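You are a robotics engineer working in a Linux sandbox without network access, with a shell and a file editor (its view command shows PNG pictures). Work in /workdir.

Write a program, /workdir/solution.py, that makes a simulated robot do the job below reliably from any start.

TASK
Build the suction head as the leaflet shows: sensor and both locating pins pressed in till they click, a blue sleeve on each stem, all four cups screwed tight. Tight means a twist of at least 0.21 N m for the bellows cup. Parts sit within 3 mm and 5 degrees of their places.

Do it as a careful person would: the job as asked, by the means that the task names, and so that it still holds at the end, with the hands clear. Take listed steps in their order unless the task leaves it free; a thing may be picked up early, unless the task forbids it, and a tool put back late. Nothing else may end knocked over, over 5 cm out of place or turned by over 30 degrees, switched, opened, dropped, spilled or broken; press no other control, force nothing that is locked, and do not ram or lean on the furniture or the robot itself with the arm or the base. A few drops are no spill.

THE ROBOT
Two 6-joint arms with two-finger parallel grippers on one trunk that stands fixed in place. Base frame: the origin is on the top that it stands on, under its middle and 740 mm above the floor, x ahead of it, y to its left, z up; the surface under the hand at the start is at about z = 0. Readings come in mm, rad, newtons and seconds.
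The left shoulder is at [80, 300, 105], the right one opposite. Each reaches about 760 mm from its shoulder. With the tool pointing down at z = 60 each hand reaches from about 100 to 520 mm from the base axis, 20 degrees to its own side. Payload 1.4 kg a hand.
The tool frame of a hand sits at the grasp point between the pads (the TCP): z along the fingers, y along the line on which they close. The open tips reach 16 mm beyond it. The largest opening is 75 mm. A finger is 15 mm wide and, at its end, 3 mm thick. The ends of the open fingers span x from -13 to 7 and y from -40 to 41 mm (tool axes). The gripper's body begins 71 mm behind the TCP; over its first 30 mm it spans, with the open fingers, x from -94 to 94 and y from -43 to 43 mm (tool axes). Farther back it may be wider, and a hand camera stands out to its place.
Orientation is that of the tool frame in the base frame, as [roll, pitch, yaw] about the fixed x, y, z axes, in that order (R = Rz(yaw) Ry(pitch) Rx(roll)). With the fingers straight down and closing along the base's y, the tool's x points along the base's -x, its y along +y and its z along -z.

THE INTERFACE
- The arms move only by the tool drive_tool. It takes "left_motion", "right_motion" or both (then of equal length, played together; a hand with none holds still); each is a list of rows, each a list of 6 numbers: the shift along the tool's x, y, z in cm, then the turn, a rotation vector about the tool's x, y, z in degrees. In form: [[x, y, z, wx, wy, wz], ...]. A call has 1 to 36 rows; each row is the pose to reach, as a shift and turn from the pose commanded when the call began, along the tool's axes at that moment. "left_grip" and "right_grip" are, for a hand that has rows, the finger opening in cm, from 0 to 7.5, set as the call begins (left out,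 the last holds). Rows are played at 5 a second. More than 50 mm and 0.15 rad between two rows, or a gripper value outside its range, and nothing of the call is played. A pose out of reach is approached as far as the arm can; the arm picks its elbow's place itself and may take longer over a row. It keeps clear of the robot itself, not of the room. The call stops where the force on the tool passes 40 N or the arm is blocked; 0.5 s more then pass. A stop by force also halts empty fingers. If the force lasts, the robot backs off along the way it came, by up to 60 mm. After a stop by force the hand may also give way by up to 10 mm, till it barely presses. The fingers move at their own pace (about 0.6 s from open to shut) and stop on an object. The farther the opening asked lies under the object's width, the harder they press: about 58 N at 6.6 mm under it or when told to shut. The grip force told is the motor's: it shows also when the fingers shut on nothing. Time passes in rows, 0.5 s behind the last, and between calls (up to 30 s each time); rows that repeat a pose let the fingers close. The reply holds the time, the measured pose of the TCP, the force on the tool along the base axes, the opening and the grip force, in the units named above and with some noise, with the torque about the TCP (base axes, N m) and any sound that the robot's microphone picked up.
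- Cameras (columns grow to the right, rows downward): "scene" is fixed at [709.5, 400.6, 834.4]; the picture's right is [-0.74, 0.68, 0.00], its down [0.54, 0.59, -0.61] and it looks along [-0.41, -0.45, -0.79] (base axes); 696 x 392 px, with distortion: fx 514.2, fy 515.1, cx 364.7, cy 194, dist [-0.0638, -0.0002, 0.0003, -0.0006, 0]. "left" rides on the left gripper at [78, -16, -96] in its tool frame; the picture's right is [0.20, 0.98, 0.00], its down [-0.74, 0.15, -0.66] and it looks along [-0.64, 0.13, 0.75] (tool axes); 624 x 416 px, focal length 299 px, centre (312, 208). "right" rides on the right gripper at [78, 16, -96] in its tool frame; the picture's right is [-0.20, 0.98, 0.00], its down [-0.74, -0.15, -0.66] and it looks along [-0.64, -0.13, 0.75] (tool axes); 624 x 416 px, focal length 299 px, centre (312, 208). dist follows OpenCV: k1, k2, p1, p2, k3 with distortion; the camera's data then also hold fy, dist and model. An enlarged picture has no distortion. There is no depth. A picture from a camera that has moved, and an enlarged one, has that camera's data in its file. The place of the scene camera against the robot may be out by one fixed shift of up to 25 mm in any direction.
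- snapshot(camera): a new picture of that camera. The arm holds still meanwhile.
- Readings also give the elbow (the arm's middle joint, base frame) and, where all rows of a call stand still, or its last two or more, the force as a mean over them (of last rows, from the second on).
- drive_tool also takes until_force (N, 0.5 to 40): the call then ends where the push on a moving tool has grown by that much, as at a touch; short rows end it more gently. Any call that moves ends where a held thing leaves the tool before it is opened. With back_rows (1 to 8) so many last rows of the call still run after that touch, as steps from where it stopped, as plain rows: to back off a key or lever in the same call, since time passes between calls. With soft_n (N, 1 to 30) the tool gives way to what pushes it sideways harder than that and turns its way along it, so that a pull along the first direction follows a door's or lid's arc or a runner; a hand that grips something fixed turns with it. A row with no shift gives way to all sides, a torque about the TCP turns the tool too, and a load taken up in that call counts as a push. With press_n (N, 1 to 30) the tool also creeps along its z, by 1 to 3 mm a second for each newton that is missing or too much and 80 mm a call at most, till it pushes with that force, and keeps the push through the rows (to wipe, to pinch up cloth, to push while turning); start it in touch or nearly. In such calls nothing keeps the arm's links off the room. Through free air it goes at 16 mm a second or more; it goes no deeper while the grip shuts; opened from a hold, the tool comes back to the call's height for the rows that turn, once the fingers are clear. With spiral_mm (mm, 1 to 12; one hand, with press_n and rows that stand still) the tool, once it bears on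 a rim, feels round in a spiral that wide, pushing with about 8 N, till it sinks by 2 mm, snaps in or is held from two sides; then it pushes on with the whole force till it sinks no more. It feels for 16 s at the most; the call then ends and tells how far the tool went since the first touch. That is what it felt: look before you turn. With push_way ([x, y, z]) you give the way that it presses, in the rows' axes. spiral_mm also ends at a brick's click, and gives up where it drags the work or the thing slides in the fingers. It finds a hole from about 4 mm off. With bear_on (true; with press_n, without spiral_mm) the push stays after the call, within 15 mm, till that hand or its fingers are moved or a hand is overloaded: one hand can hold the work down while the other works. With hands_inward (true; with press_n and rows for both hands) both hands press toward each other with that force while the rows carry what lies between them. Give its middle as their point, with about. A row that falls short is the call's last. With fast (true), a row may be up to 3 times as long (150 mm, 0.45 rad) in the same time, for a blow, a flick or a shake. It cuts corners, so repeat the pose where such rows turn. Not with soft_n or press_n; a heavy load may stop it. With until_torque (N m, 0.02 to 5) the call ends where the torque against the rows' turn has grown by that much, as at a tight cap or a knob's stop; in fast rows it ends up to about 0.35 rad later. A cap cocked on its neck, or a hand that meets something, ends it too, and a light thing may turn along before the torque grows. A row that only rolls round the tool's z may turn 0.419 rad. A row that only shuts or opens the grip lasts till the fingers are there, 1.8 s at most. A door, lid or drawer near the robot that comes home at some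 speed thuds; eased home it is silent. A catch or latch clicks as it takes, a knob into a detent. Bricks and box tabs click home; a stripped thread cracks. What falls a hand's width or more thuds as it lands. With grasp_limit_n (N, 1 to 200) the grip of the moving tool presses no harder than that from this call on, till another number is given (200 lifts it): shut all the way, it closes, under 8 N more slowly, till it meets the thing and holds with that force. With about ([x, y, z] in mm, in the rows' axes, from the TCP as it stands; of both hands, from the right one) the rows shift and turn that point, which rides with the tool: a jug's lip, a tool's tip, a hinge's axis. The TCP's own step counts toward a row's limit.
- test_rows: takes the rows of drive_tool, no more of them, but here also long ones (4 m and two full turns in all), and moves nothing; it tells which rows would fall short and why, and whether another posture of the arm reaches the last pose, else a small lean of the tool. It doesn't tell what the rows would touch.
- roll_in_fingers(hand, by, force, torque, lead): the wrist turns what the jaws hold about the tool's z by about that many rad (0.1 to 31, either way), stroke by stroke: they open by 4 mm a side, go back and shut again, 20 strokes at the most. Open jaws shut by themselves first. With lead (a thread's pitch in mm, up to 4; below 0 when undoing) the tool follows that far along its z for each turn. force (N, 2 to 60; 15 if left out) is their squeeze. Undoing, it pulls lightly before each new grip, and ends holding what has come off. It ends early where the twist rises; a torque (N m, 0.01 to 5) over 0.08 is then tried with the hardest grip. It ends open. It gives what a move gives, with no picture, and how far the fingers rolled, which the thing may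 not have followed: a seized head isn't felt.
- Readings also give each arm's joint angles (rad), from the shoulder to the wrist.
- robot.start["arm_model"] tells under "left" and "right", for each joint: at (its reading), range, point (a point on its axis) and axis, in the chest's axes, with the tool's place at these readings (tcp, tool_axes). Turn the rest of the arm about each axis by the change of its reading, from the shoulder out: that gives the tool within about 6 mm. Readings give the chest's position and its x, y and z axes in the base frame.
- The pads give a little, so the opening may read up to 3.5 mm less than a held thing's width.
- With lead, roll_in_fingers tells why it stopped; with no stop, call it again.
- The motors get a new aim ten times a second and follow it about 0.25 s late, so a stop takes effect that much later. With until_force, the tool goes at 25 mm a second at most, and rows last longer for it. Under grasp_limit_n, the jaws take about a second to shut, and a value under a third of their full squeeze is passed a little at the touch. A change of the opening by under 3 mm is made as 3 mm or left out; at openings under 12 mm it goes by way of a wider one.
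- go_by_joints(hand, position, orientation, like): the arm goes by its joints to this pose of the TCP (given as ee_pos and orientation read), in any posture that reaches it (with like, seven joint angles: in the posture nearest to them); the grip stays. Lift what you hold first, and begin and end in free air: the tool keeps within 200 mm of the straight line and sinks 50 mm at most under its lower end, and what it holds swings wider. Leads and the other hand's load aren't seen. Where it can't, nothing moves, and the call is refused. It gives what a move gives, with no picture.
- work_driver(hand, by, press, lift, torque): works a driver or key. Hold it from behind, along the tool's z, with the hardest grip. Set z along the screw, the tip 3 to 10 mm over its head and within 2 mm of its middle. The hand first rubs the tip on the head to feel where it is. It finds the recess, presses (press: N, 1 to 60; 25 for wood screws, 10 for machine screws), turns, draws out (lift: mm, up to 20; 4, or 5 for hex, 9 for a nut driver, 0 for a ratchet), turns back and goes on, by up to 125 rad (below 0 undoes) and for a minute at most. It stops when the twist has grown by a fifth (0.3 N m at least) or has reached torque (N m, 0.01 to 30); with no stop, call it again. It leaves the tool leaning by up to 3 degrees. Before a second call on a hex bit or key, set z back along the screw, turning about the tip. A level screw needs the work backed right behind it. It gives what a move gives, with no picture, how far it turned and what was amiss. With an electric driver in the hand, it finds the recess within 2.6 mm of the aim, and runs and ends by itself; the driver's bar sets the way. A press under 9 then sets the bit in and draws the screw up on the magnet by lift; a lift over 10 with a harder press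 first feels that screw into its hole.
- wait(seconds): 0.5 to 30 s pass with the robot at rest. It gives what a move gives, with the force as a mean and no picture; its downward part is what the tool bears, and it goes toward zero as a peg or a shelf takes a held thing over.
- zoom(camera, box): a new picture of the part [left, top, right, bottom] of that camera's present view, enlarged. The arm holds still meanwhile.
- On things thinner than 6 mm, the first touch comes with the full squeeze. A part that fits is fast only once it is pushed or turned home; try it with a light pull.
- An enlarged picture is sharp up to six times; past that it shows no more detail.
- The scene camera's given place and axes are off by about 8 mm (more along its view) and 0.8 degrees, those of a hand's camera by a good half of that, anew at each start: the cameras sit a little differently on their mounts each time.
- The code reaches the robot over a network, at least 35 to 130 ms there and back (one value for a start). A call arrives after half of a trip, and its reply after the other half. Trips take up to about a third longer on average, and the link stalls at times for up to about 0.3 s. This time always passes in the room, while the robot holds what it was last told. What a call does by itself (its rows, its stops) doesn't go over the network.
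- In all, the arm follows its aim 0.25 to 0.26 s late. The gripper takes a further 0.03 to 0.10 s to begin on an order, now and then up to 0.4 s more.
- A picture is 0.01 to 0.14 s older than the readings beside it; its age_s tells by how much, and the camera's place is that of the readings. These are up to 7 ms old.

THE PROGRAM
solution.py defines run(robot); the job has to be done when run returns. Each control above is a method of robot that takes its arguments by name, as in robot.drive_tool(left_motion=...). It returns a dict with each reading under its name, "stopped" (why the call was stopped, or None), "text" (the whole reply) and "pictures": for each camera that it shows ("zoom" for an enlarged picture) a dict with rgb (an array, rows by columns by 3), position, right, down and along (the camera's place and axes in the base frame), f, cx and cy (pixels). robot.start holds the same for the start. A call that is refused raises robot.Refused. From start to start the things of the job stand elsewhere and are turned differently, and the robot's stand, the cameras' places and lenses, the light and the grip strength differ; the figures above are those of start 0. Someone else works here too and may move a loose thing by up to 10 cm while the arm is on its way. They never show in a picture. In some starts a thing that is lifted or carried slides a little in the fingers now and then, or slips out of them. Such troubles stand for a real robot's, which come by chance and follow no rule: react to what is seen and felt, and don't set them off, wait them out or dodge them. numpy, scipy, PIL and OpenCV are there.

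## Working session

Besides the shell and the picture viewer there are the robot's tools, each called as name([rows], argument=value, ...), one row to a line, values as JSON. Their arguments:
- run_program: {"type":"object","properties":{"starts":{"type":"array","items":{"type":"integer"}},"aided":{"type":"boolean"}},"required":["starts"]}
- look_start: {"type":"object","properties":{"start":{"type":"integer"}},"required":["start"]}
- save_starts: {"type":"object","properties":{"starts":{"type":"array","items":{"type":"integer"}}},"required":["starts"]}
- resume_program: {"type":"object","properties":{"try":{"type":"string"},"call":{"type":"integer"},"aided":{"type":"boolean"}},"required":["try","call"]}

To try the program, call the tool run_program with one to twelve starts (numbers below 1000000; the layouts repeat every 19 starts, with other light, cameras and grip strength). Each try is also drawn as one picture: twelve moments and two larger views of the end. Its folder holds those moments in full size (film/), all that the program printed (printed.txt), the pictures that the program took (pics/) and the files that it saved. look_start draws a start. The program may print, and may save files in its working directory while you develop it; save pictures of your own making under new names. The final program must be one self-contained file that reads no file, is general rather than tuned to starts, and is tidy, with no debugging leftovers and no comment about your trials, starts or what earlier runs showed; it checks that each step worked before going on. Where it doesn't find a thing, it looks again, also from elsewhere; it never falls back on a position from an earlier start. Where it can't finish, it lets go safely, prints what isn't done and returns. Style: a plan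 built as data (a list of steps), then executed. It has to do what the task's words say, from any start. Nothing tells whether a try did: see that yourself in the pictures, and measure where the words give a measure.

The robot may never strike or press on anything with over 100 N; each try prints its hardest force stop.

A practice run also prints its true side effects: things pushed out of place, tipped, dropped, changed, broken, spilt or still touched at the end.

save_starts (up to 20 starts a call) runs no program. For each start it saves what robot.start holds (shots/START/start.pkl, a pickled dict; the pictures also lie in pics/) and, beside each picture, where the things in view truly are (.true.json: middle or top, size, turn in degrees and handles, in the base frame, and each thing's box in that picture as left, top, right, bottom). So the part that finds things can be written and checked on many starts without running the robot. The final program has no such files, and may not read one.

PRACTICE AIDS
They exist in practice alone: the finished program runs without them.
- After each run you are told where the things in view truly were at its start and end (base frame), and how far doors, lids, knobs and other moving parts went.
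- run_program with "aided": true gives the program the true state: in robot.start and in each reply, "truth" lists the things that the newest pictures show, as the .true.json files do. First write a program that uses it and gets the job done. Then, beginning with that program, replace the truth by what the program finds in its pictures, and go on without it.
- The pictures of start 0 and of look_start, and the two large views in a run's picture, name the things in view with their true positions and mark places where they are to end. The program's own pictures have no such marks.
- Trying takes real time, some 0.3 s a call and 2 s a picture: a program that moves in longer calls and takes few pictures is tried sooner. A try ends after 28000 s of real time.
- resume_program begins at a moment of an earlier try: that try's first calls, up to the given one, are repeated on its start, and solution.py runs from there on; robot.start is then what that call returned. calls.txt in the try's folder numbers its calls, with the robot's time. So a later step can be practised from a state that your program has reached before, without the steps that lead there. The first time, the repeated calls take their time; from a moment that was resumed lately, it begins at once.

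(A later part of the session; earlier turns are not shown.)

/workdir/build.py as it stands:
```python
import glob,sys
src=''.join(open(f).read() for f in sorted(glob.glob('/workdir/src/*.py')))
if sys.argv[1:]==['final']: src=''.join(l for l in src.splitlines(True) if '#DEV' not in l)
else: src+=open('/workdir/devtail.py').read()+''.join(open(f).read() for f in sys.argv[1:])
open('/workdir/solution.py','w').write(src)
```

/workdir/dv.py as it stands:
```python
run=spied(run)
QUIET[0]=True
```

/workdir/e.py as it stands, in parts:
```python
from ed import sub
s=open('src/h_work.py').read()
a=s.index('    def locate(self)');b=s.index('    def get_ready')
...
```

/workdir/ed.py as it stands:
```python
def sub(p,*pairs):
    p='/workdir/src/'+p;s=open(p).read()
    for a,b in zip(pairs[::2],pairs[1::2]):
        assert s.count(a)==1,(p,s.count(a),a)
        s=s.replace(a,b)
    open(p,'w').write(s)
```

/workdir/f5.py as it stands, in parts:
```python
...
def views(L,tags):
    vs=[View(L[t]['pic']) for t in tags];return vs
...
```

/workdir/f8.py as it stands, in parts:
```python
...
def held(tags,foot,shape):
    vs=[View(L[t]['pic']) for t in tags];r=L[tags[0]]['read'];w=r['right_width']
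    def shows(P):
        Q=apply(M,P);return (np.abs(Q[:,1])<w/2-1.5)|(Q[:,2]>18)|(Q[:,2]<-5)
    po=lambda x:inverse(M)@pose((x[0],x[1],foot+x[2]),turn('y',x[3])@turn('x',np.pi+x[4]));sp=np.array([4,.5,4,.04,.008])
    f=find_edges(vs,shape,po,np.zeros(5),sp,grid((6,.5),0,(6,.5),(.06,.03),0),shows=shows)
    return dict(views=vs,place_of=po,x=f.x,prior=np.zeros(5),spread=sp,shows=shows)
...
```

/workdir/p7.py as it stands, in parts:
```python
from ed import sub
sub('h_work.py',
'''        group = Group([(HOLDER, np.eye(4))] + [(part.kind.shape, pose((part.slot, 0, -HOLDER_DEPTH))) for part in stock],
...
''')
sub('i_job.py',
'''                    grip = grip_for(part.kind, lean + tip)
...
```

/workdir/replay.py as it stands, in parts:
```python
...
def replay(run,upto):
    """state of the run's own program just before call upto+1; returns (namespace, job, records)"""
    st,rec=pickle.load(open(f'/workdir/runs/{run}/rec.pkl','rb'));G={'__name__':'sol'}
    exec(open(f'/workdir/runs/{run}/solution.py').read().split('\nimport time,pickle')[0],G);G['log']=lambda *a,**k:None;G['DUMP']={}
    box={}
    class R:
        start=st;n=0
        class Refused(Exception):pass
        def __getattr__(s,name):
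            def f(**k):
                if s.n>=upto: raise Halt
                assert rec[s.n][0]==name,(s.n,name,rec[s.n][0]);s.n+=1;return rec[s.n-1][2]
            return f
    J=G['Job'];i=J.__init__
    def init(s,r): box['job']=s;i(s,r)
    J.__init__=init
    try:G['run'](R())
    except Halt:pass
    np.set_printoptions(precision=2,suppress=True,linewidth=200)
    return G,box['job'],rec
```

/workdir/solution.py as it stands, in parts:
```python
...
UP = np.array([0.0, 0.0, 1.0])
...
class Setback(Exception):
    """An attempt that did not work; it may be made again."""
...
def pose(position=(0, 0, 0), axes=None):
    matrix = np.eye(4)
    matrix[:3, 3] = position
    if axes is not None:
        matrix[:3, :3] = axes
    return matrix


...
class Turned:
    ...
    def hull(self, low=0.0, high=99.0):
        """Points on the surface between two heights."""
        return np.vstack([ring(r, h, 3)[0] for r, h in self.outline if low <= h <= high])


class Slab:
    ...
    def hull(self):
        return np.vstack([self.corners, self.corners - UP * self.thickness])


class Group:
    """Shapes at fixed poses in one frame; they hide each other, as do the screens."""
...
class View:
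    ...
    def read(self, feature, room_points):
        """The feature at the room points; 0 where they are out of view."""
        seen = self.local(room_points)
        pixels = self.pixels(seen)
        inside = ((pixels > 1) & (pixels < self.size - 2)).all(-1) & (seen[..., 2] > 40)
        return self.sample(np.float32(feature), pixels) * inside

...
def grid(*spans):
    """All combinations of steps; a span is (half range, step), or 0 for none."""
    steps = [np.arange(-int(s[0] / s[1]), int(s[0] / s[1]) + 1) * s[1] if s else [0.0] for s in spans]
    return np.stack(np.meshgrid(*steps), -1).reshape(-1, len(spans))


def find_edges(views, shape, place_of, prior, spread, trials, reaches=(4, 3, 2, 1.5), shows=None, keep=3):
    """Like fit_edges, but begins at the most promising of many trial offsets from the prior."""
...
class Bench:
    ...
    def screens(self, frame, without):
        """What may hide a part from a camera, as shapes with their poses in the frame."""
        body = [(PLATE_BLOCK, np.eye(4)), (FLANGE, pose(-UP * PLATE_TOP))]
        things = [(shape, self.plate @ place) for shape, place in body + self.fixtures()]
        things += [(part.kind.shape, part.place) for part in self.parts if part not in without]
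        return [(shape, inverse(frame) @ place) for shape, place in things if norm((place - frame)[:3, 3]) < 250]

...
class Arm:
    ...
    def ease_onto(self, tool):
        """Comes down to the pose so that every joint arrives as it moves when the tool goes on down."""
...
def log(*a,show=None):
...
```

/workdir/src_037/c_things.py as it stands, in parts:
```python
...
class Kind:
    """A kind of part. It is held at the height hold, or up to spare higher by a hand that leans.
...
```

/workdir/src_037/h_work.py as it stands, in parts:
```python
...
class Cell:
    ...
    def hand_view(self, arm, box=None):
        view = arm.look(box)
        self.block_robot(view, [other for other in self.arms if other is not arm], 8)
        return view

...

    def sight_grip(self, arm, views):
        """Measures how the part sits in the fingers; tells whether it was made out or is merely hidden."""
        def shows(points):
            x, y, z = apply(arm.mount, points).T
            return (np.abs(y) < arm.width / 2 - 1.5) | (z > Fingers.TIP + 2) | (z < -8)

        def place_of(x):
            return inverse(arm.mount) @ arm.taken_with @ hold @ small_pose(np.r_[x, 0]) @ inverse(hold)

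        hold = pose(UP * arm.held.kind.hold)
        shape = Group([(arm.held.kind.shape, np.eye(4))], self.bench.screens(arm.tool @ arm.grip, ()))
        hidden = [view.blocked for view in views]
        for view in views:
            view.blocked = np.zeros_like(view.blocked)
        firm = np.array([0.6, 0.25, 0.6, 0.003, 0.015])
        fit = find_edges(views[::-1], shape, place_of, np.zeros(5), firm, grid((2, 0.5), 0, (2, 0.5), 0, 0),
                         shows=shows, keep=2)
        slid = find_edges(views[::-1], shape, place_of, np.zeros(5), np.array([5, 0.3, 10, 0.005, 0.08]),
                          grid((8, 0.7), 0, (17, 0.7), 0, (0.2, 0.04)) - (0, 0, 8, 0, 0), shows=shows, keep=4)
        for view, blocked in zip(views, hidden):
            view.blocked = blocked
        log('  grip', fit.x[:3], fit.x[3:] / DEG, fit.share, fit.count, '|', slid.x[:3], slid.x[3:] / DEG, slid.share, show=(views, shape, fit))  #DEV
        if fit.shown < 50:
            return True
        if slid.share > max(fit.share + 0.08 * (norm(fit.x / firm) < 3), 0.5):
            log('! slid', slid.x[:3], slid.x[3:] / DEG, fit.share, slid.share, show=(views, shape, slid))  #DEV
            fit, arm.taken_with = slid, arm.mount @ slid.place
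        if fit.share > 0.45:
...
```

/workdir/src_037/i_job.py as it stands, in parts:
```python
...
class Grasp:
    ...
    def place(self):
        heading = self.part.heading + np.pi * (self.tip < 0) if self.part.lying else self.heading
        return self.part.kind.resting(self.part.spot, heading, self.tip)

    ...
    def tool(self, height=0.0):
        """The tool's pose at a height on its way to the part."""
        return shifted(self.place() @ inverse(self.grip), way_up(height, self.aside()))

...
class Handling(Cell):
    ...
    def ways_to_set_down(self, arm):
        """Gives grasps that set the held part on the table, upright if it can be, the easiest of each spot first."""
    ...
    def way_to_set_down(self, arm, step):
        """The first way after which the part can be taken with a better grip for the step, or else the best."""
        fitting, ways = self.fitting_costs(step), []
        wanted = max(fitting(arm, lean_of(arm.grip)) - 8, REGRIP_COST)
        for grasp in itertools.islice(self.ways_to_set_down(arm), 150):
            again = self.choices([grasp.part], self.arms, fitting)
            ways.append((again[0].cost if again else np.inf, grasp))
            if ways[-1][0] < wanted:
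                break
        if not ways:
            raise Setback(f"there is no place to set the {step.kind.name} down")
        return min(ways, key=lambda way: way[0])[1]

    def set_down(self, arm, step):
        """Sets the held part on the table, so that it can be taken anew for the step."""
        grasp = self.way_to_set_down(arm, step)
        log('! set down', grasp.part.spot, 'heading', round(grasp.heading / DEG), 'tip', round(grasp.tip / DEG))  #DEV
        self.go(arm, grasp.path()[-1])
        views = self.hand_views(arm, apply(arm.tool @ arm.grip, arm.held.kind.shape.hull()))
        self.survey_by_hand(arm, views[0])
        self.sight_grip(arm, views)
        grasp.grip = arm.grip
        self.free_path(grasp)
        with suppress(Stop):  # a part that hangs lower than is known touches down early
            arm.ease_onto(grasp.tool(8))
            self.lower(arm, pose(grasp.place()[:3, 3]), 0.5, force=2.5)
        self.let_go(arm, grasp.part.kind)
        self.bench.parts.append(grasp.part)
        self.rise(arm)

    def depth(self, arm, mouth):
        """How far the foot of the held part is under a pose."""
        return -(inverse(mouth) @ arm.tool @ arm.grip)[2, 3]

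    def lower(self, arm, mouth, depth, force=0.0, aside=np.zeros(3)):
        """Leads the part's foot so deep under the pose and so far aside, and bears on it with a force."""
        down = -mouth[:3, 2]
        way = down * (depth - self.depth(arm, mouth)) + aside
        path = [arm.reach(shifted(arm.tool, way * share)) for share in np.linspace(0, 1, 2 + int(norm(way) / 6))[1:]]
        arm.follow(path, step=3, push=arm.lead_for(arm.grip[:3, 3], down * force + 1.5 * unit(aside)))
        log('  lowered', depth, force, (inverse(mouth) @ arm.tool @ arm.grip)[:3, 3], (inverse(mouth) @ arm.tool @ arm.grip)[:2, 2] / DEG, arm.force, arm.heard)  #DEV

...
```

View /workdir/v/a.png

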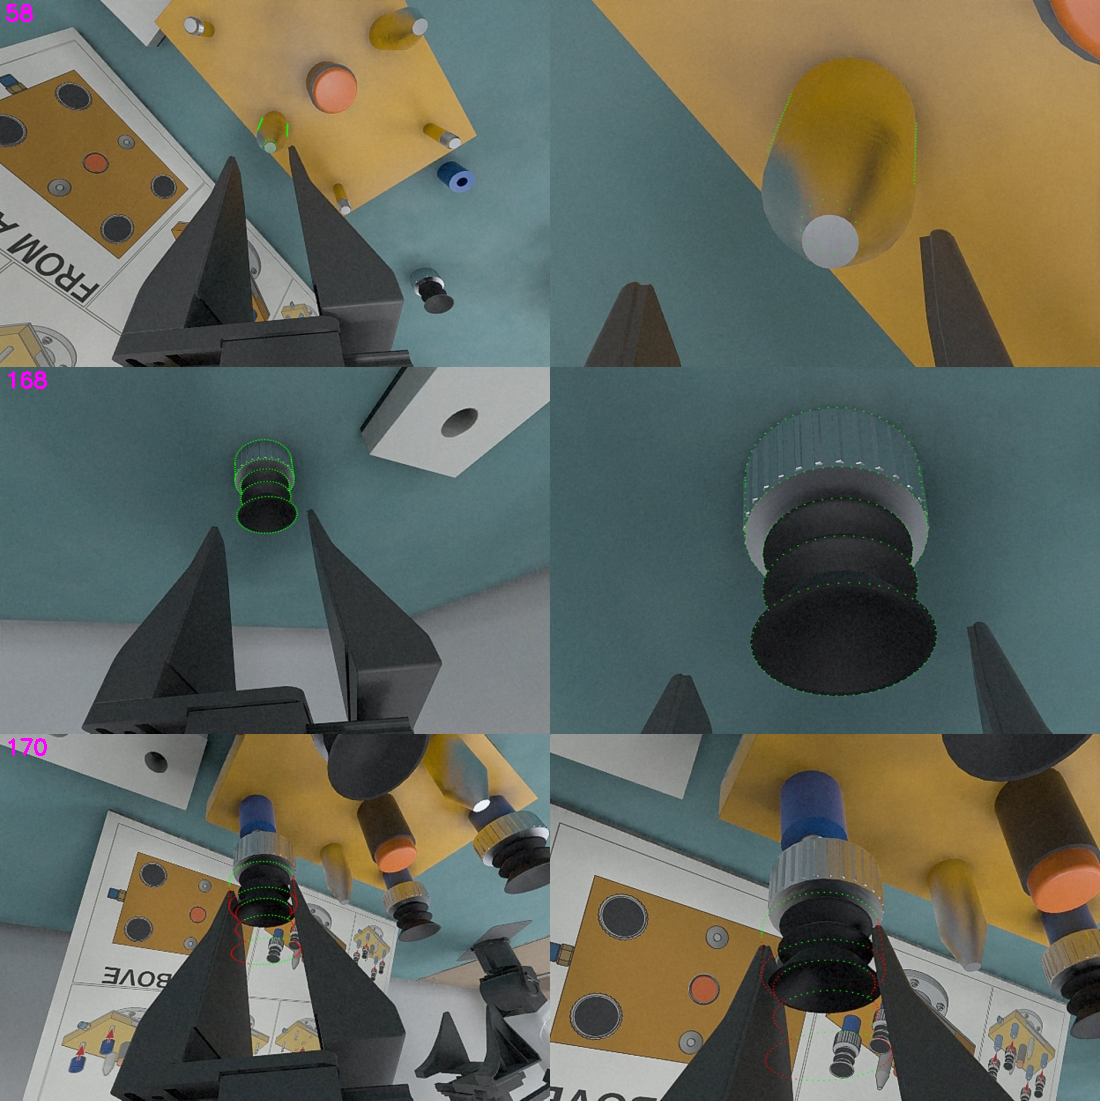

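```bash
cd /workdir && cat > p8.py <<'E'
from ed import sub
sub('h_work.py',
'''        slid = find_edges(views[::-1], shape, place_of, np.zeros(5), np.array([5, 0.3, 10, 0.005, 0.08]),
                          grid((8, 0.7), 0, (17, 0.7), 0, (0.2, 0.04)) - (0, 0, 8, 0, 0), shows=shows, keep=4)
''','''        loose, trials = np.array([6, 0.3, 8, 0.005, 0.08]), grid((10, 0.7), 0, (13, 0.7), 0, (0.2, 0.04))
        slid = max((find_edges(views[::-1], shape, place_of, (0, 0, sunk, 0, 0), loose, trials, shows=shows, keep=3)
                    for sunk in (-2, kind.hold - kind.shape.height + 4)), key=lambda found: found.share)
''',
'''        hold = pose(UP * arm.held.kind.hold)
        shape = Group([(arm.held.kind.shape, np.eye(4))], self.bench.screens(arm.tool @ arm.grip, ()))
''','''        kind, hold = arm.held.kind, pose(UP * arm.held.kind.hold)
        shape = Group([(kind.shape, np.eye(4))], self.bench.screens(arm.tool @ arm.grip, ()))
''')
sub('i_job.py',
'''itertools.islice(self.ways_to_set_down(arm), 150):''','''filter(self.is_feasible, itertools.islice(self.ways_to_set_down(arm), 150)):''',
'''arm.held.kind.shape.hull()))
        self.survey_by_hand''','''arm.held.kind.shape.hull()), 35)
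        self.survey_by_hand''',
'''        with suppress(Stop):  # a part that hangs lower than is known touches down early
            arm.ease_onto(grasp.tool(8))
            self.lower(arm, pose(grasp.place()[:3, 3]), 0.5, force=2.5)
''','''        goal = pose(grasp.place()[:3, 3])
        with suppress(Stop):  # a part that hangs lower than is known touches down early
            arm.ease_onto(grasp.tool(8))
            self.lower(arm, goal, 0.5, force=2.5)
        if arm.is_empty or self.depth(arm, goal) < -8 and arm.force[2] < 5:
            raise Setback(f"the {grasp.part.kind.name} does not get down to the table")
''')
E
python p8.py; python build.py dv.py; cat > y2.py <<'E'
from replay import *
import time,cv2
N={'__name__':'n'};exec(open('solution.py').read().split('\nimport time,pickle')[0],N)
import textwrap,inspect,re
src=open('src/h_work.py').read();m=textwrap.dedent(src[src.index('    def sight_grip'):])
for run,call in [('037_start420',654),('037_start420',659),('037_start420',669),('035_start404',580),('035_start405',None),('037_start416',None)]:
    if call is None: call=int(re.findall(r'\[(\d+)\] ! slid',open(f'runs/{run}/log.txt').read())[-1])-2
    G,job,rec=replay(run,call);exec(m,G);G['log']=lambda *a,**k:print(*a)
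    arm=job.busy;it=iter(rec[call:])
    class R:
        def __getattr__(s,n): return lambda **k: next(it)[2]
    arm.robot=R();views=[job.hand_view(arm),job.hand_view(arm,[0,0,1,1])];t=time.time();print(run,call,G['sight_grip'](job,arm,views),round(time.time()-t,2))
E
timeout 570 python y2.py 2>&1 | cut -c1-200
```

```text
  grip [-0.15  0.13 -0.05] [0.01 0.33] 0.3553459119496855 113 | [  3.62   0.8  -21.54] [ 0.43 -1.94] 0.5963541666666666
! slid [  3.62   0.8  -21.54] [ 0.43 -1.94] 0.3553459119496855 0.5963541666666666
037_start420 654 True 0.43
  grip [-0.24  0.21 -0.1 ] [0.04 0.87] 0.36538461538461536 114 | [  3.47   0.86 -21.46] [ 0.54 -1.67] 0.5777202072538861
! slid [  3.47   0.86 -21.46] [ 0.54 -1.67] 0.36538461538461536 0.5777202072538861
037_start420 659 True 0.39
  grip [-0.89  0.16 -0.08] [-0.02 -0.01] 0.267515923566879 84 | [  3.87   0.71 -21.71] [ 0.5 -2.3] 0.5423728813559322
! slid [  3.87   0.71 -21.71] [ 0.5 -2.3] 0.267515923566879 0.5423728813559322
037_start420 669 True 0.33
  grip [ 0.84 -0.19  0.31] [ 0.01 -0.15] 0.225 72 | [  0.23  -0.85 -20.94] [-1.16 -2.33] 0.7569832402234636
! slid [  0.23  -0.85 -20.94] [-1.16 -2.33] 0.225 0.7569832402234636
035_start404 580 True 0.49
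  grip [0.2  0.21 0.14] [-0.03  0.33] 0.2694805194805195 83 | [ 0.33 -0.04 -7.97] [-1.5  -0.17] 0.7705882352941177
! slid [ 0.33 -0.04 -7.97] [-1.5  -0.17] 0.2694805194805195 0.7705882352941177
035_start405 417 True 0.41
  grip [0.07 0.04 0.43] [-0.03  0.04] 0.3201219512195122 105 | [ 0.78  0.08 -6.57] [-0.27 -4.28] 0.7664670658682635
! slid [ 0.78  0.08 -6.57] [-0.27 -4.28] 0.3201219512195122 0.7664670658682635
037_start416 581 True 0.36
```

```bash
cd /workdir && ctx(){ L=runs/$1/log.txt; n=$(grep -n "$2" $L | head -1 | cut -d: -f1); sed -n "$((n-$3)),$((n+$4))p" $L | cut -c1-150; echo; }; ctx 037_start412 "was blocked" 9 6; ctx 037_start416 "out of reach" 4 4
```

```text
[58]   grip [-0.29  0.03  0.22] [-0.02 -0.62] 0.66 142 | [-1.13  0.13  0.7 ] [-0.15 -1.84] 0.70 #21
[58]   plate [0.09 0.23 0.17] [ 0.14 -0.05  0.11] 0.88 505 #22
[58]   foot [-0.03  0.46  5.81] [-0.29 -0.31]
[59]   lowered 5.00 1.00 [ 1.25  1.67 -5.9 ] [-0.45 -0.53] [1.1 0.3 1.7] 
[60]   lowered 12 2 [  1.7    1.96 -11.94] [-0.46 -0.39] [-0.1  0.1  4. ] 
[61]   lowered 12 6 [  1.75   1.1  -12.54] [-0.42 -0.08] [-2.3 -1.1  8.5] 
[62]   lowered 12 10 [  1.32  -0.27 -12.65] [-0.43  0.27] [1.  0.5 4.7] 
[63]   lowered 12 15 [  0.74  -2.07 -14.01] [-0.21  1.02] [2.2 0.1 9.7] 
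[64]   lowered 12 20 [  1.45  -3.26 -14.94] [-0.15  1.46] [ 3.3  1.2 14.5] 
[65] SETBACK sensor (0, 0) the right arm stopped: stopped in row 3 (right hand): the arm was blocked; the commanded pose is now the measured one
[66]   held 22.50 [  2.9   -0.05 -12.57] : snap
[72]   plate [ 0.46 -0.15  0.1 ] [-0.22 -0.   -0.03] 0.73 354 #23
[72]   on seat -12.00 [ 0.88  1.14 -1.  ] 0.76 177 #24
[75]   plate [ 1.05 -0.73 -0.56] [0.07 0.24 0.03] 0.71 494 #25
[81]   lowered 12 2 [ -1.47   0.45 -12.68] [0.35 0.  ] [-1.1 -1.1 -2.9] 
[82]   lowered 12 6 [ -1.46   0.85 -12.95] [ 0.19 -0.06] [-0.7 -1.2  0.7] 

[488]   foot [0.49 0.28 1.95] [-0.11  0.36]
[489]   lowered 5.00 1.00 [-0.    0.25 -4.31] [0.02 0.13] [0.5 0.  0.7] 
[490]   stroke 95.90 [-0.09  0.38 -5.12] [ 1.1 -0.6  3.6] [-0.05  0.04  0.05] 30.60
[496]   plate [-0.98  0.17  0.73] [-0.05  0.22  0.11] 0.72 767 #163
[496] SETBACK cup (-68, 36) a pose is out of reach
[500]   plate [-0.34  0.54 -0.28] [0.12 0.36 0.08] 0.63 463 #164
[500]   on seat 24.88 [-0.23 -0.36  1.1 ] 0.73 300 #165
[503]   plate [ 0.28  0.32 -0.24] [ 0.45 -0.04  0.08] 0.77 839 #166
[509]   stroke 103.97 [-0.25  0.01 -6.65] [ 1.7 -0.7  3.2] [-0.07  0.4   0.08] 30.20
```

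```bash
cd /workdir && python build.py final; python lint.py; python build.py dv.py
```

```text
undefined []
unused ['run']
unknown attrs []
lines 2427 long 0
```

run_program(starts=[421,422,423,424,425,426,427,428,429,430,431,432])

```text
start 421: the program ran to its end; ended at 1287 s after 717 calls; force stops 0; side effects: none; picture: runs/038_start421/film.png
truly, at the start (base frame, mm): spacer sleeve middle [232.0, 283.0, 11.0], turned -150.0 degrees; spacer sleeve middle [436.0, 216.0, 11.0], turned -102.0 degrees; spacer sleeve middle [79.0, -10.0, 11.0], turned -109.0 degrees; spacer sleeve middle [188.0, 51.0, 11.0], turned -109.0 degrees; bellows cup middle [309.0, 311.0, 19.0], turned 148.0 degrees; bellows cup middle [454.0, 311.0, 19.0], turned 109.0 degrees; bellows cup middle [60.0, -147.0, 19.0], turned 116.0 degrees; bellows cup middle [93.0, -92.0, 19.0], turned 131.0 degrees; locating pin middle [298.0, -79.0, 37.0], turned 125.0 degrees; locating pin middle [208.0, -142.0, 37.0], turned 125.0 degrees; part sensor middle [253.0, -111.0, 36.0], turned 125.0 degrees; pin holder middle [253.0, -111.0, 10.0], turned -145.0 degrees; leaflet middle [578.0, 48.0, 133.0], turned -123.0 degrees
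truly, at the end (base frame, mm): spacer sleeve middle [229.0, 43.0, 69.0], turned 172.0 degrees; spacer sleeve middle [279.0, -9.0, 69.0], turned -77.0 degrees; bellows cup middle [280.0, -8.0, 98.0], turned -129.0 degrees; bellows cup middle [229.0, 42.0, 98.0], turned 81.0 degrees; locating pin middle [273.0, 95.0, 75.0], turned 160.0 degrees; locating pin middle [332.0, 36.0, 75.0], turned 169.0 degrees; part sensor middle [303.0, 65.0, 74.0], turned 143.0 degrees; pin holder middle [253.0, -111.0, 10.0], turned -145.0 degrees; leaflet middle [578.0, 48.0, 133.0], turned -123.0 degrees
! other grasp 28 heading -65 slant 0 cost 9.57
! slid [-0.23 -0.03 -0.49] [0.52 0.39] 0.80 0.81 #46
SETBACK sleeve (-68, -36) the sleeve is no longer under the fingers
! other grasp 36 heading -115 slant 0 cost 13.88
The suction head is built.
cpu 100 calls 717

start 422: the program ran to its end; ended at 1451 s after 783 calls; force stops 0; side effects: none; picture: runs/038_start422/film.png
truly, at the start (base frame, mm): spacer sleeve middle [307.0, 236.0, 11.0], turned -95.0 degrees; spacer sleeve middle [338.0, 291.0, 11.0], turned -123.0 degrees; spacer sleeve middle [105.0, -21.0, 11.0], turned -86.0 degrees; spacer sleeve middle [235.0, 20.0, 11.0], turned -50.0 degrees; bellows cup middle [426.0, 267.0, 19.0], turned -165.0 degrees; bellows cup middle [294.0, -210.0, 19.0], turned -169.0 degrees; bellows cup middle [212.0, -161.0, 19.0], turned -148.0 degrees; locating pin middle [430.0, -124.0, 37.0], turned 150.0 degrees; locating pin middle [374.0, -219.0, 37.0], turned 150.0 degrees; part sensor middle [402.0, -171.0, 36.0], turned 150.0 degrees; pin holder middle [402.0, -171.0, 10.0], turned -120.0 degrees; leaflet middle [566.0, 223.0, 133.0], turned -90.0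 degrees
truly, at the end (base frame, mm): spacer sleeve middle [353.0, 42.0, 69.0], turned 27.0 degrees; spacer sleeve middle [354.0, 179.0, 69.0], turned 179.0 degrees; spacer sleeve middle [282.0, 43.0, 69.0], turned 59.0 degrees; bellows cup middle [282.0, 42.0, 98.0], turned 56.0 degrees; bellows cup middle [354.0, 42.0, 98.0], turned -78.0 degrees; bellows cup middle [354.0, 178.0, 98.0], turned -100.0 degrees; locating pin middle [360.0, 109.0, 75.0], turned -159.0 degrees; locating pin middle [276.0, 110.0, 75.0], turned 169.0 degrees; part sensor middle [318.0, 110.0, 74.0], turned 170.0 degrees; pin holder middle [401.0, -172.0, 10.0], turned -120.0 degrees; leaflet middle [566.0, 223.0, 133.0], turned -90.0 degrees
! other grasp 36 heading -60 slant 0 cost 11.65
! set down [194.45 -51.72   0.  ] heading 110 tip 0
SETBACK locating pin (0, 42) the right arm stopped: stopped in row 7 (right hand): the held thing left the tool; the commanded pose is now the measure
lost 0.00 [236.61  63.54  -3.62] 
! slid [-1.73 -0.03  0.31] [0.26 0.48] 0.88 0.89 #130
The suction head is built.
cpu 116 calls 783

start 423: the program ran to its end; ended at 1291 s after 674 calls; force stops 0; side effects: none; picture: runs/038_start423/film.png
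truly, at the start (base frame, mm): spacer sleeve middle [115.0, -125.0, 11.0], turned -23.0 degrees; spacer sleeve middle [371.0, -52.0, 11.0], turned -48.0 degrees; spacer sleeve middle [320.0, -431.0, 11.0], turned -51.0 degrees; spacer sleeve middle [441.0, -274.0, 11.0], turned -60.0 degrees; bellows cup middle [52.0, -77.0, 19.0], turned -101.0 degrees; bellows cup middle [311.0, 4.0, 19.0], turned -140.0 degrees; bellows cup middle [381.0, -412.0, 19.0], turned -113.0 degrees; bellows cup middle [474.0, -448.0, 19.0], turned -168.0 degrees; locating pin middle [553.0, -276.0, 37.0], turned -149.0 degrees; locating pin middle [609.0, -371.0, 37.0], turned -149.0 degrees; part sensor middle [581.0, -324.0, 36.0], turned -149.0 degrees; leaflet middle [548.0, -19.0, 133.0], turned -44.0 degrees
truly, at the end (base frame, mm): spacer sleeve middle [286.0, -170.0, 69.0], turned -43.0 degrees; spacer sleeve middle [381.0, -265.0, 69.0], turned -6.0 degrees; spacer sleeve middle [337.0, -118.0, 69.0], turned 94.0 degrees; spacer sleeve middle [433.0, -215.0, 69.0], turned -62.0 degrees; bellows cup middle [433.0, -215.0, 98.0], turned -3.0 degrees; bellows cup middle [382.0, -266.0, 98.0], turned 102.0 degrees; bellows cup middle [286.0, -170.0, 98.0], turned 32.0 degrees; bellows cup middle [337.0, -119.0, 98.0], turned -72.0 degrees; locating pin middle [330.0, -222.0, 75.0], turned -126.0 degrees; locating pin middle [389.0, -162.0, 75.0], turned 172.0 degrees; part sensor middle [359.0, -192.0, 74.0], turned -87.0 degrees; leaflet middle [548.0, -19.0, 133.0], turned -44.0 degrees; pin holder middle [581.0, -324.0, 10.0], turned -59.0 degrees
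The suction head is built.
cpu 84 calls 674

start 424: the program ran to its end; ended at 1280 s after 651 calls; force stops 0; side effects: none; picture: runs/038_start424/film.png
truly, at the start (base frame, mm): spacer sleeve middle [273.0, -99.0, 11.0], turned -34.0 degrees; spacer sleeve middle [360.0, -63.0, 11.0], turned -21.0 degrees; spacer sleeve middle [377.0, -381.0, 11.0], turned -45.0 degrees; spacer sleeve middle [445.0, -405.0, 11.0], turned -19.0 degrees; bellows cup middle [231.0, 4.0, 19.0], turned -97.0 degrees; bellows cup middle [70.0, -73.0, 19.0], turned -151.0 degrees; bellows cup middle [463.0, -456.0, 19.0], turned -140.0 degrees; bellows cup middle [525.0, -422.0, 19.0], turned -144.0 degrees; locating pin middle [520.0, -202.0, 37.0], turned -134.0 degrees; locating pin middle [599.0, -279.0, 37.0], turned -134.0 degrees; part sensor middle [559.0, -241.0, 36.0], turned -134.0 degrees; pin holder middle [559.0, -241.0, 10.0], turned -44.0 degrees; leaflet middle [503.0, 33.0, 133.0], turned -47.0 degrees
truly, at the end (base frame, mm): spacer sleeve middle [336.0, -118.0, 69.0], turned -62.0 degrees; spacer sleeve middle [285.0, -170.0, 69.0], turned -73.0 degrees; spacer sleeve middle [432.0, -215.0, 69.0], turned -73.0 degrees; spacer sleeve middle [381.0, -266.0, 69.0], turned -173.0 degrees; bellows cup middle [286.0, -170.0, 98.0], turned 5.0 degrees; bellows cup middle [382.0, -266.0, 98.0], turned -138.0 degrees; bellows cup middle [337.0, -119.0, 98.0], turned 60.0 degrees; bellows cup middle [433.0, -215.0, 98.0], turned -68.0 degrees; locating pin middle [330.0, -222.0, 75.0], turned -4.0 degrees; locating pin middle [389.0, -162.0, 75.0], turned 145.0 degrees; part sensor middle [359.0, -192.0, 74.0], turned -93.0 degrees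; pin holder middle [559.0, -241.0, 10.0], turned -44.0 degrees; leaflet middle [503.0, 33.0, 133.0], turned -47.0 degrees
! slid [-0.8   0.09  0.76] [-0.74  0.2 ] 0.74 0.74 #36
SETBACK sleeve (-68, -36) the sleeve is no longer under the fingers
! other grasp -14 heading 145 slant 18 cost 10.32
! other grasp -26 heading 69 slant 0 cost 16.32
! slid [-0.42  0.08  2.14] [-0.16 -1.  ] 0.75 0.76 #123
The suction head is built.
cpu 107 calls 651

start 425: the program ran to its end; ended at 1253 s after 699 calls; force stops 0; side effects: none; picture: runs/038_start425/film.png
truly, at the start (base frame, mm): spacer sleeve middle [201.0, -129.0, 11.0], turned -42.0 degrees; spacer sleeve middle [139.0, -178.0, 11.0], turned -29.0 degrees; spacer sleeve middle [314.0, -334.0, 11.0], turned -45.0 degrees; spacer sleeve middle [456.0, -367.0, 11.0], turned -17.0 degrees; bellows cup middle [211.0, 18.0, 19.0], turned -136.0 degrees; bellows cup middle [91.0, -41.0, 19.0], turned -154.0 degrees; bellows cup middle [367.0, -420.0, 19.0], turned -138.0 degrees; bellows cup middle [517.0, -451.0, 19.0], turned -105.0 degrees; locating pin middle [485.0, -225.0, 37.0], turned -139.0 degrees; locating pin middle [557.0, -308.0, 37.0], turned -139.0 degrees; part sensor middle [521.0, -266.0, 36.0], turned -139.0 degrees; leaflet middle [502.0, 9.0, 133.0], turned -36.0 degrees
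truly, at the end (base frame, mm): spacer sleeve middle [382.0, -266.0, 69.0], turned -118.0 degrees; spacer sleeve middle [336.0, -119.0, 69.0], turned -29.0 degrees; spacer sleeve middle [432.0, -214.0, 69.0], turned -60.0 degrees; spacer sleeve middle [285.0, -170.0, 69.0], turned 29.0 degrees; bellows cup middle [337.0, -119.0, 98.0], turned -58.0 degrees; bellows cup middle [382.0, -266.0, 98.0], turned -169.0 degrees; bellows cup middle [286.0, -170.0, 98.0], turned 12.0 degrees; bellows cup middle [433.0, -215.0, 98.0], turned -110.0 degrees; locating pin middle [329.0, -222.0, 75.0], turned 138.0 degrees; locating pin middle [389.0, -163.0, 75.0], turned -139.0 degrees; part sensor middle [359.0, -192.0, 74.0], turned 0.0 degrees; pin holder middle [521.0, -268.0, 10.0], turned -48.0 degrees; leaflet middle [502.0, 9.0, 133.0], turned -36.0 degrees
SETBACK cup (68, -36) the way to the cup's place is not free
! other grasp -14 heading -43 slant 0 cost 13.69
The suction head is built.
cpu 81 calls 699

start 426: the program ran to its end; ended at 1244 s after 634 calls; force stops 0; side effects: none; picture: runs/038_start426/film.png
truly, at the start (base frame, mm): spacer sleeve middle [251.0, -24.0, 11.0], turned -82.0 degrees; spacer sleeve middle [319.0, -12.0, 11.0], turned -61.0 degrees; spacer sleeve middle [376.0, -442.0, 11.0], turned -26.0 degrees; spacer sleeve middle [398.0, -361.0, 11.0], turned -8.0 degrees; bellows cup middle [127.0, -66.0, 19.0], turned -119.0 degrees; bellows cup middle [158.0, -196.0, 19.0], turned -109.0 degrees; bellows cup middle [425.0, -483.0, 19.0], turned -104.0 degrees; bellows cup middle [570.0, -387.0, 19.0], turned -152.0 degrees; locating pin middle [487.0, -178.0, 37.0], turned -151.0 degrees; locating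 pin middle [540.0, -274.0, 37.0], turned -151.0 degrees; part sensor middle [513.0, -226.0, 36.0], turned -151.0 degrees; leaflet middle [560.0, 0.0, 133.0], turned -46.0 degrees
truly, at the end (base frame, mm): spacer sleeve middle [382.0, -265.0, 69.0], turned -100.0 degrees; spacer sleeve middle [336.0, -118.0, 69.0], turned -80.0 degrees; spacer sleeve middle [433.0, -215.0, 69.0], turned -162.0 degrees; spacer sleeve middle [285.0, -169.0, 69.0], turned 43.0 degrees; bellows cup middle [286.0, -170.0, 98.0], turned -73.0 degrees; bellows cup middle [382.0, -266.0, 98.0], turned -93.0 degrees; bellows cup middle [337.0, -119.0, 98.0], turned 55.0 degrees; bellows cup middle [433.0, -215.0, 98.0], turned -84.0 degrees; locating pin middle [329.0, -222.0, 75.0], turned 22.0 degrees; locating pin middle [389.0, -163.0, 75.0], turned -15.0 degrees; part sensor middle [359.0, -192.0, 74.0], turned 116.0 degrees; pin holder middle [512.0, -226.0, 10.0], turned -61.0 degrees; leaflet middle [560.0, 0.0, 133.0], turned -46.0 degrees
! slid [ 0.75 -0.44 -0.99] [0.49 0.07] 0.66 0.69 #14
! slid [-0.32 -0.22 -1.69] [-0.27  1.03] 0.96 0.96 #99
The suction head is built.
cpu 75 calls 634

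start 427: the program ran to its end; ended at 1310 s after 675 calls; force stops 0; side effects: none; picture: runs/038_start427/film.png
truly, at the start (base frame, mm): spacer sleeve middle [226.0, -154.0, 11.0], turned -63.0 degrees; spacer sleeve middle [322.0, -45.0, 11.0], turned -62.0 degrees; spacer sleeve middle [443.0, -289.0, 11.0], turned -78.0 degrees; spacer sleeve middle [417.0, -380.0, 11.0], turned -83.0 degrees; bellows cup middle [247.0, -29.0, 19.0], turned -117.0 degrees; bellows cup middle [128.0, 9.0, 19.0], turned -170.0 degrees; bellows cup middle [456.0, -435.0, 19.0], turned -163.0 degrees; bellows cup middle [553.0, -417.0, 19.0], turned -129.0 degrees; locating pin middle [509.0, -256.0, 37.0], turned -140.0 degrees; locating pin middle [580.0, -340.0, 37.0], turned -140.0 degrees; part sensor middle [544.0, -298.0, 36.0], turned -140.0 degrees; leaflet middle [586.0, -51.0, 133.0], turned -41.0 degrees
truly, at the end (base frame, mm): spacer sleeve middle [381.0, -266.0, 69.0], turned 159.0 degrees; spacer sleeve middle [336.0, -118.0, 69.0], turned -128.0 degrees; spacer sleeve middle [432.0, -214.0, 69.0], turned -59.0 degrees; spacer sleeve middle [285.0, -169.0, 69.0], turned -54.0 degrees; bellows cup middle [337.0, -119.0, 98.0], turned -53.0 degrees; bellows cup middle [286.0, -170.0, 98.0], turned -120.0 degrees; bellows cup middle [433.0, -215.0, 98.0], turned -93.0 degrees; bellows cup middle [382.0, -266.0, 98.0], turned -60.0 degrees; locating pin middle [329.0, -222.0, 75.0], turned -150.0 degrees; locating pin middle [389.0, -163.0, 75.0], turned -102.0 degrees; part sensor middle [359.0, -192.0, 74.0], turned -160.0 degrees; pin holder middle [544.0, -298.0, 10.0], turned -50.0 degrees; leaflet middle [586.0, -51.0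, 133.0], turned -41.0 degrees
SETBACK cup (68, -36) the cup is no longer under the fingers
The suction head is built.
cpu 77 calls 675

start 428: the program ran to its end; ended at 1329 s after 672 calls; force stops 0; side effects: none; picture: runs/038_start428/film.png
truly, at the start (base frame, mm): spacer sleeve middle [165.0, -223.0, 11.0], turned -25.0 degrees; spacer sleeve middle [251.0, -133.0, 11.0], turned -75.0 degrees; spacer sleeve middle [312.0, -317.0, 11.0], turned -71.0 degrees; spacer sleeve middle [430.0, -352.0, 11.0], turned -41.0 degrees; bellows cup middle [136.0, -69.0, 19.0], turned -113.0 degrees; bellows cup middle [69.0, -83.0, 19.0], turned -149.0 degrees; bellows cup middle [508.0, -450.0, 19.0], turned -113.0 degrees; bellows cup middle [572.0, -415.0, 19.0], turned -135.0 degrees; locating pin middle [509.0, -213.0, 37.0], turned -148.0 degrees; locating pin middle [567.0, -306.0, 37.0], turned -148.0 degrees; part sensor middle [538.0, -259.0, 36.0], turned -148.0 degrees; leaflet middle [535.0, 23.0, 133.0], turned -45.0 degrees
truly, at the end (base frame, mm): spacer sleeve middle [381.0, -266.0, 69.0], turned -20.0 degrees; spacer sleeve middle [433.0, -215.0, 69.0], turned 31.0 degrees; spacer sleeve middle [337.0, -118.0, 69.0], turned 4.0 degrees; spacer sleeve middle [285.0, -170.0, 69.0], turned 20.0 degrees; bellows cup middle [286.0, -170.0, 98.0], turned -62.0 degrees; bellows cup middle [337.0, -119.0, 98.0], turned -50.0 degrees; bellows cup middle [382.0, -266.0, 98.0], turned 50.0 degrees; bellows cup middle [433.0, -215.0, 98.0], turned -52.0 degrees; locating pin middle [330.0, -222.0, 75.0], turned -7.0 degrees; locating pin middle [389.0, -162.0, 75.0], turned -160.0 degrees; part sensor middle [359.0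, -192.0, 74.0], turned -150.0 degrees; pin holder middle [538.0, -259.0, 10.0], turned -58.0 degrees; leaflet middle [535.0, 23.0, 133.0], turned -45.0 degrees
! other grasp 20 heading 17 slant 0 cost 8.31
! other grasp 0 heading -133 slant 0 cost 6.66
The suction head is built.
cpu 84 calls 672

start 429: the program ran to its end; ended at 1314 s after 694 calls; force stops 0; side effects: none; picture: runs/038_start429/film.png
truly, at the start (base frame, mm): spacer sleeve middle [149.0, -120.0, 11.0], turned -73.0 degrees; spacer sleeve middle [307.0, -35.0, 11.0], turned -55.0 degrees; spacer sleeve middle [302.0, -394.0, 11.0], turned -73.0 degrees; spacer sleeve middle [342.0, -326.0, 11.0], turned -33.0 degrees; bellows cup middle [49.0, -129.0, 19.0], turned -123.0 degrees; bellows cup middle [114.0, -9.0, 19.0], turned -171.0 degrees; bellows cup middle [359.0, -447.0, 19.0], turned -147.0 degrees; bellows cup middle [530.0, -407.0, 19.0], turned -152.0 degrees; locating pin middle [489.0, -251.0, 37.0], turned -129.0 degrees; locating pin middle [574.0, -320.0, 37.0], turned -129.0 degrees; part sensor middle [531.0, -286.0, 36.0], turned -129.0 degrees; leaflet middle [558.0, -62.0, 133.0], turned -42.0 degrees
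truly, at the end (base frame, mm): spacer sleeve middle [286.0, -169.0, 69.0], turned -95.0 degrees; spacer sleeve middle [382.0, -265.0, 69.0], turned -163.0 degrees; spacer sleeve middle [336.0, -119.0, 69.0], turned -50.0 degrees; spacer sleeve middle [433.0, -215.0, 69.0], turned -12.0 degrees; bellows cup middle [382.0, -266.0, 98.0], turned -142.0 degrees; bellows cup middle [337.0, -119.0, 98.0], turned -104.0 degrees; bellows cup middle [286.0, -170.0, 98.0], turned 5.0 degrees; bellows cup middle [433.0, -215.0, 98.0], turned 66.0 degrees; locating pin middle [330.0, -222.0, 75.0], turned 88.0 degrees; locating pin middle [388.0, -163.0, 75.0], turned -141.0 degrees; part sensor middle [359.0, -192.0, 74.0], turned 1.0 degrees; pin holder middle [531.0, -285.0, 10.0], turned -39.0 degrees; leaflet middle [558.0, -62.0, 133.0], turned -42.0 degrees
SETBACK sensor (0, 0) the sensor is not as it was
! slid [ 0.65 -0.07 -1.23] [-0.89 -0.24] 0.69 0.78 #171
The suction head is built.
cpu 104 calls 694

start 430: the program ran to its end; ended at 1271 s after 688 calls; force stops 0; side effects: none; picture: runs/038_start430/film.png
truly, at the start (base frame, mm): spacer sleeve middle [148.0, -184.0, 11.0], turned -84.0 degrees; spacer sleeve middle [292.0, -149.0, 11.0], turned -114.0 degrees; spacer sleeve middle [306.0, -356.0, 11.0], turned -84.0 degrees; spacer sleeve middle [351.0, -433.0, 11.0], turned -85.0 degrees; bellows cup middle [169.0, 5.0, 19.0], turned -170.0 degrees; bellows cup middle [372.0, 12.0, 19.0], turned 145.0 degrees; bellows cup middle [169.0, -429.0, 19.0], turned -162.0 degrees; bellows cup middle [259.0, -529.0, 19.0], turned 143.0 degrees; locating pin middle [472.0, -465.0, 37.0], turned 164.0 degrees; locating pin middle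 [440.0, -571.0, 37.0], turned 164.0 degrees; part sensor middle [456.0, -518.0, 36.0], turned 164.0 degrees; pin holder middle [456.0, -518.0, 10.0], turned -106.0 degrees
truly, at the end (base frame, mm): spacer sleeve middle [403.0, -172.0, 69.0], turned -1.0 degrees; spacer sleeve middle [404.0, -307.0, 69.0], turned 63.0 degrees; spacer sleeve middle [331.0, -308.0, 69.0], turned 25.0 degrees; spacer sleeve middle [332.0, -171.0, 69.0], turned -32.0 degrees; bellows cup middle [332.0, -172.0, 98.0], turned -127.0 degrees; bellows cup middle [404.0, -172.0, 98.0], turned 179.0 degrees; bellows cup middle [404.0, -308.0, 98.0], turned -106.0 degrees; bellows cup middle [332.0, -308.0, 98.0], turned -170.0 degrees; locating pin middle [410.0, -240.0, 75.0], turned 71.0 degrees; locating pin middle [326.0, -239.0, 75.0], turned 80.0 degrees; part sensor middle [368.0, -240.0, 74.0], turned -172.0 degrees; leaflet middle [584.0, -138.0, 133.0], turned -91.0 degrees; pin holder middle [456.0, -518.0, 10.0], turned -107.0 degrees
! slid [-0.13 -0.26  0.43] [ 0.11 -2.68] 0.61 0.70 #15
SETBACK locating pin (0, -42) the way to the locating pin's place is not free
! slid [-2.15 -0.37  0.9 ] [ 0.6  -2.72] 0.91 0.99 #102
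The suction head is built.
cpu 82 calls 688

start 431: the program ran to its end; ended at 1348 s after 682 calls; force stops 0; side effects: none; picture: runs/038_start431/film.png
truly, at the start (base frame, mm): spacer sleeve middle [201.0, -177.0, 11.0], turned -70.0 degrees; spacer sleeve middle [249.0, -192.0, 11.0], turned -12.0 degrees; spacer sleeve middle [308.0, -381.0, 11.0], turned -26.0 degrees; spacer sleeve middle [500.0, -329.0, 11.0], turned -42.0 degrees; bellows cup middle [151.0, -199.0, 19.0], turned -117.0 degrees; bellows cup middle [120.0, -88.0, 19.0], turned -133.0 degrees; bellows cup middle [460.0, -494.0, 19.0], turned -172.0 degrees; bellows cup middle [543.0, -447.0, 19.0], turned -140.0 degrees; locating pin middle [581.0, -270.0, 37.0], turned -131.0 degrees; locating pin middle [664.0, -342.0, 37.0], turned -131.0 degrees; part sensor middle [623.0, -306.0, 36.0], turned -131.0 degrees; leaflet middle [433.0, -17.0, 133.0], turned -32.0 degrees
truly, at the end (base frame, mm): spacer sleeve middle [381.0, -266.0, 69.0], turned -140.0 degrees; spacer sleeve middle [433.0, -215.0, 69.0], turned 4.0 degrees; spacer sleeve middle [286.0, -169.0, 69.0], turned 33.0 degrees; spacer sleeve middle [336.0, -119.0, 69.0], turned 139.0 degrees; bellows cup middle [337.0, -119.0, 98.0], turned -125.0 degrees; bellows cup middle [286.0, -170.0, 98.0], turned -81.0 degrees; bellows cup middle [382.0, -266.0, 98.0], turned -42.0 degrees; bellows cup middle [433.0, -215.0, 98.0], turned -53.0 degrees; locating pin middle [329.0, -222.0, 75.0], turned -91.0 degrees; locating pin middle [388.0, -163.0, 75.0], turned -172.0 degrees; part sensor middle [359.0, -192.0, 74.0], turned -103.0 degrees; leaflet middle [433.0, -17.0, 133.0], turned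 -32.0 degrees; pin holder middle [622.0, -306.0, 10.0], turned -41.0 degrees
SETBACK cup (-68, 36) the cup is not as it was
! slid [ 2.74 -0.01 -0.37] [ 0.18 -0.35] 0.80 0.81 #149
The suction head is built.
cpu 109 calls 682

start 432: the program ran to its end; ended at 1257 s after 683 calls; force stops 0; side effects: none; picture: runs/038_start432/film.png
truly, at the start (base frame, mm): spacer sleeve middle [263.0, -201.0, 11.0], turned -44.0 degrees; spacer sleeve middle [161.0, -112.0, 11.0], turned -76.0 degrees; spacer sleeve middle [373.0, -405.0, 11.0], turned -69.0 degrees; spacer sleeve middle [435.0, -376.0, 11.0], turned -76.0 degrees; bellows cup middle [84.0, -90.0, 19.0], turned -157.0 degrees; bellows cup middle [252.0, -8.0, 19.0], turned -168.0 degrees; bellows cup middle [361.0, -497.0, 19.0], turned -100.0 degrees; bellows cup middle [456.0, -445.0, 19.0], turned -153.0 degrees; locating pin middle [581.0, -248.0, 37.0], turned -104.0 degrees; part sensor middle [528.0, -234.0, 36.0], turned -104.0 degrees; pin holder middle [528.0, -234.0, 10.0], turned -14.0 degrees; leaflet middle [535.0, 19.0, 133.0], turned -43.0 degrees
truly, at the end (base frame, mm): spacer sleeve middle [432.0, -214.0, 69.0], turned -21.0 degrees; spacer sleeve middle [285.0, -170.0, 69.0], turned -95.0 degrees; spacer sleeve middle [382.0, -265.0, 69.0], turned -104.0 degrees; spacer sleeve middle [336.0, -118.0, 69.0], turned -29.0 degrees; bellows cup middle [433.0, -215.0, 98.0], turned -157.0 degrees; bellows cup middle [286.0, -170.0, 98.0], turned -101.0 degrees; bellows cup middle [382.0, -266.0, 98.0], turned -37.0 degrees; bellows cup middle [337.0, -119.0, 98.0], turned -3.0 degrees; locating pin middle [329.0, -222.0, 75.0], turned 176.0 degrees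; locating pin middle [389.0, -163.0, 75.0], turned -76.0 degrees; part sensor middle [359.0, -192.0, 74.0], turned 32.0 degrees; pin holder middle [528.0, -235.0, 10.0], turned -15.0 degrees; leaflet middle [535.0, 19.0, 133.0], turned -43.0 degrees
! missed sleeve
The suction head is built.
cpu 90 calls 683
```

```bash
cd /workdir && python build.py final && python lint.py && wc solution.py && grep -n "DEV\|open(\|pickle\|import " solution.py | head -30
```

```text
undefined []
unused ['run']
unknown attrs []
lines 2427 long 0
  2427  14309 119505 solution.py
7:import functools
8:import itertools
9:import re
10:from contextlib import suppress
11:from dataclasses import dataclass
13:import cv2
14:import numpy as np
15:from scipy.sparse.csgraph import dijkstra
16:from scipy.spatial.transform import Rotation
357:    def is_open(self, pixels):
393:        return pixels, np.c_[-along[:, 1], along[:, 0]], self.is_open(pixels) & (seen[:, 2] > 15)
```

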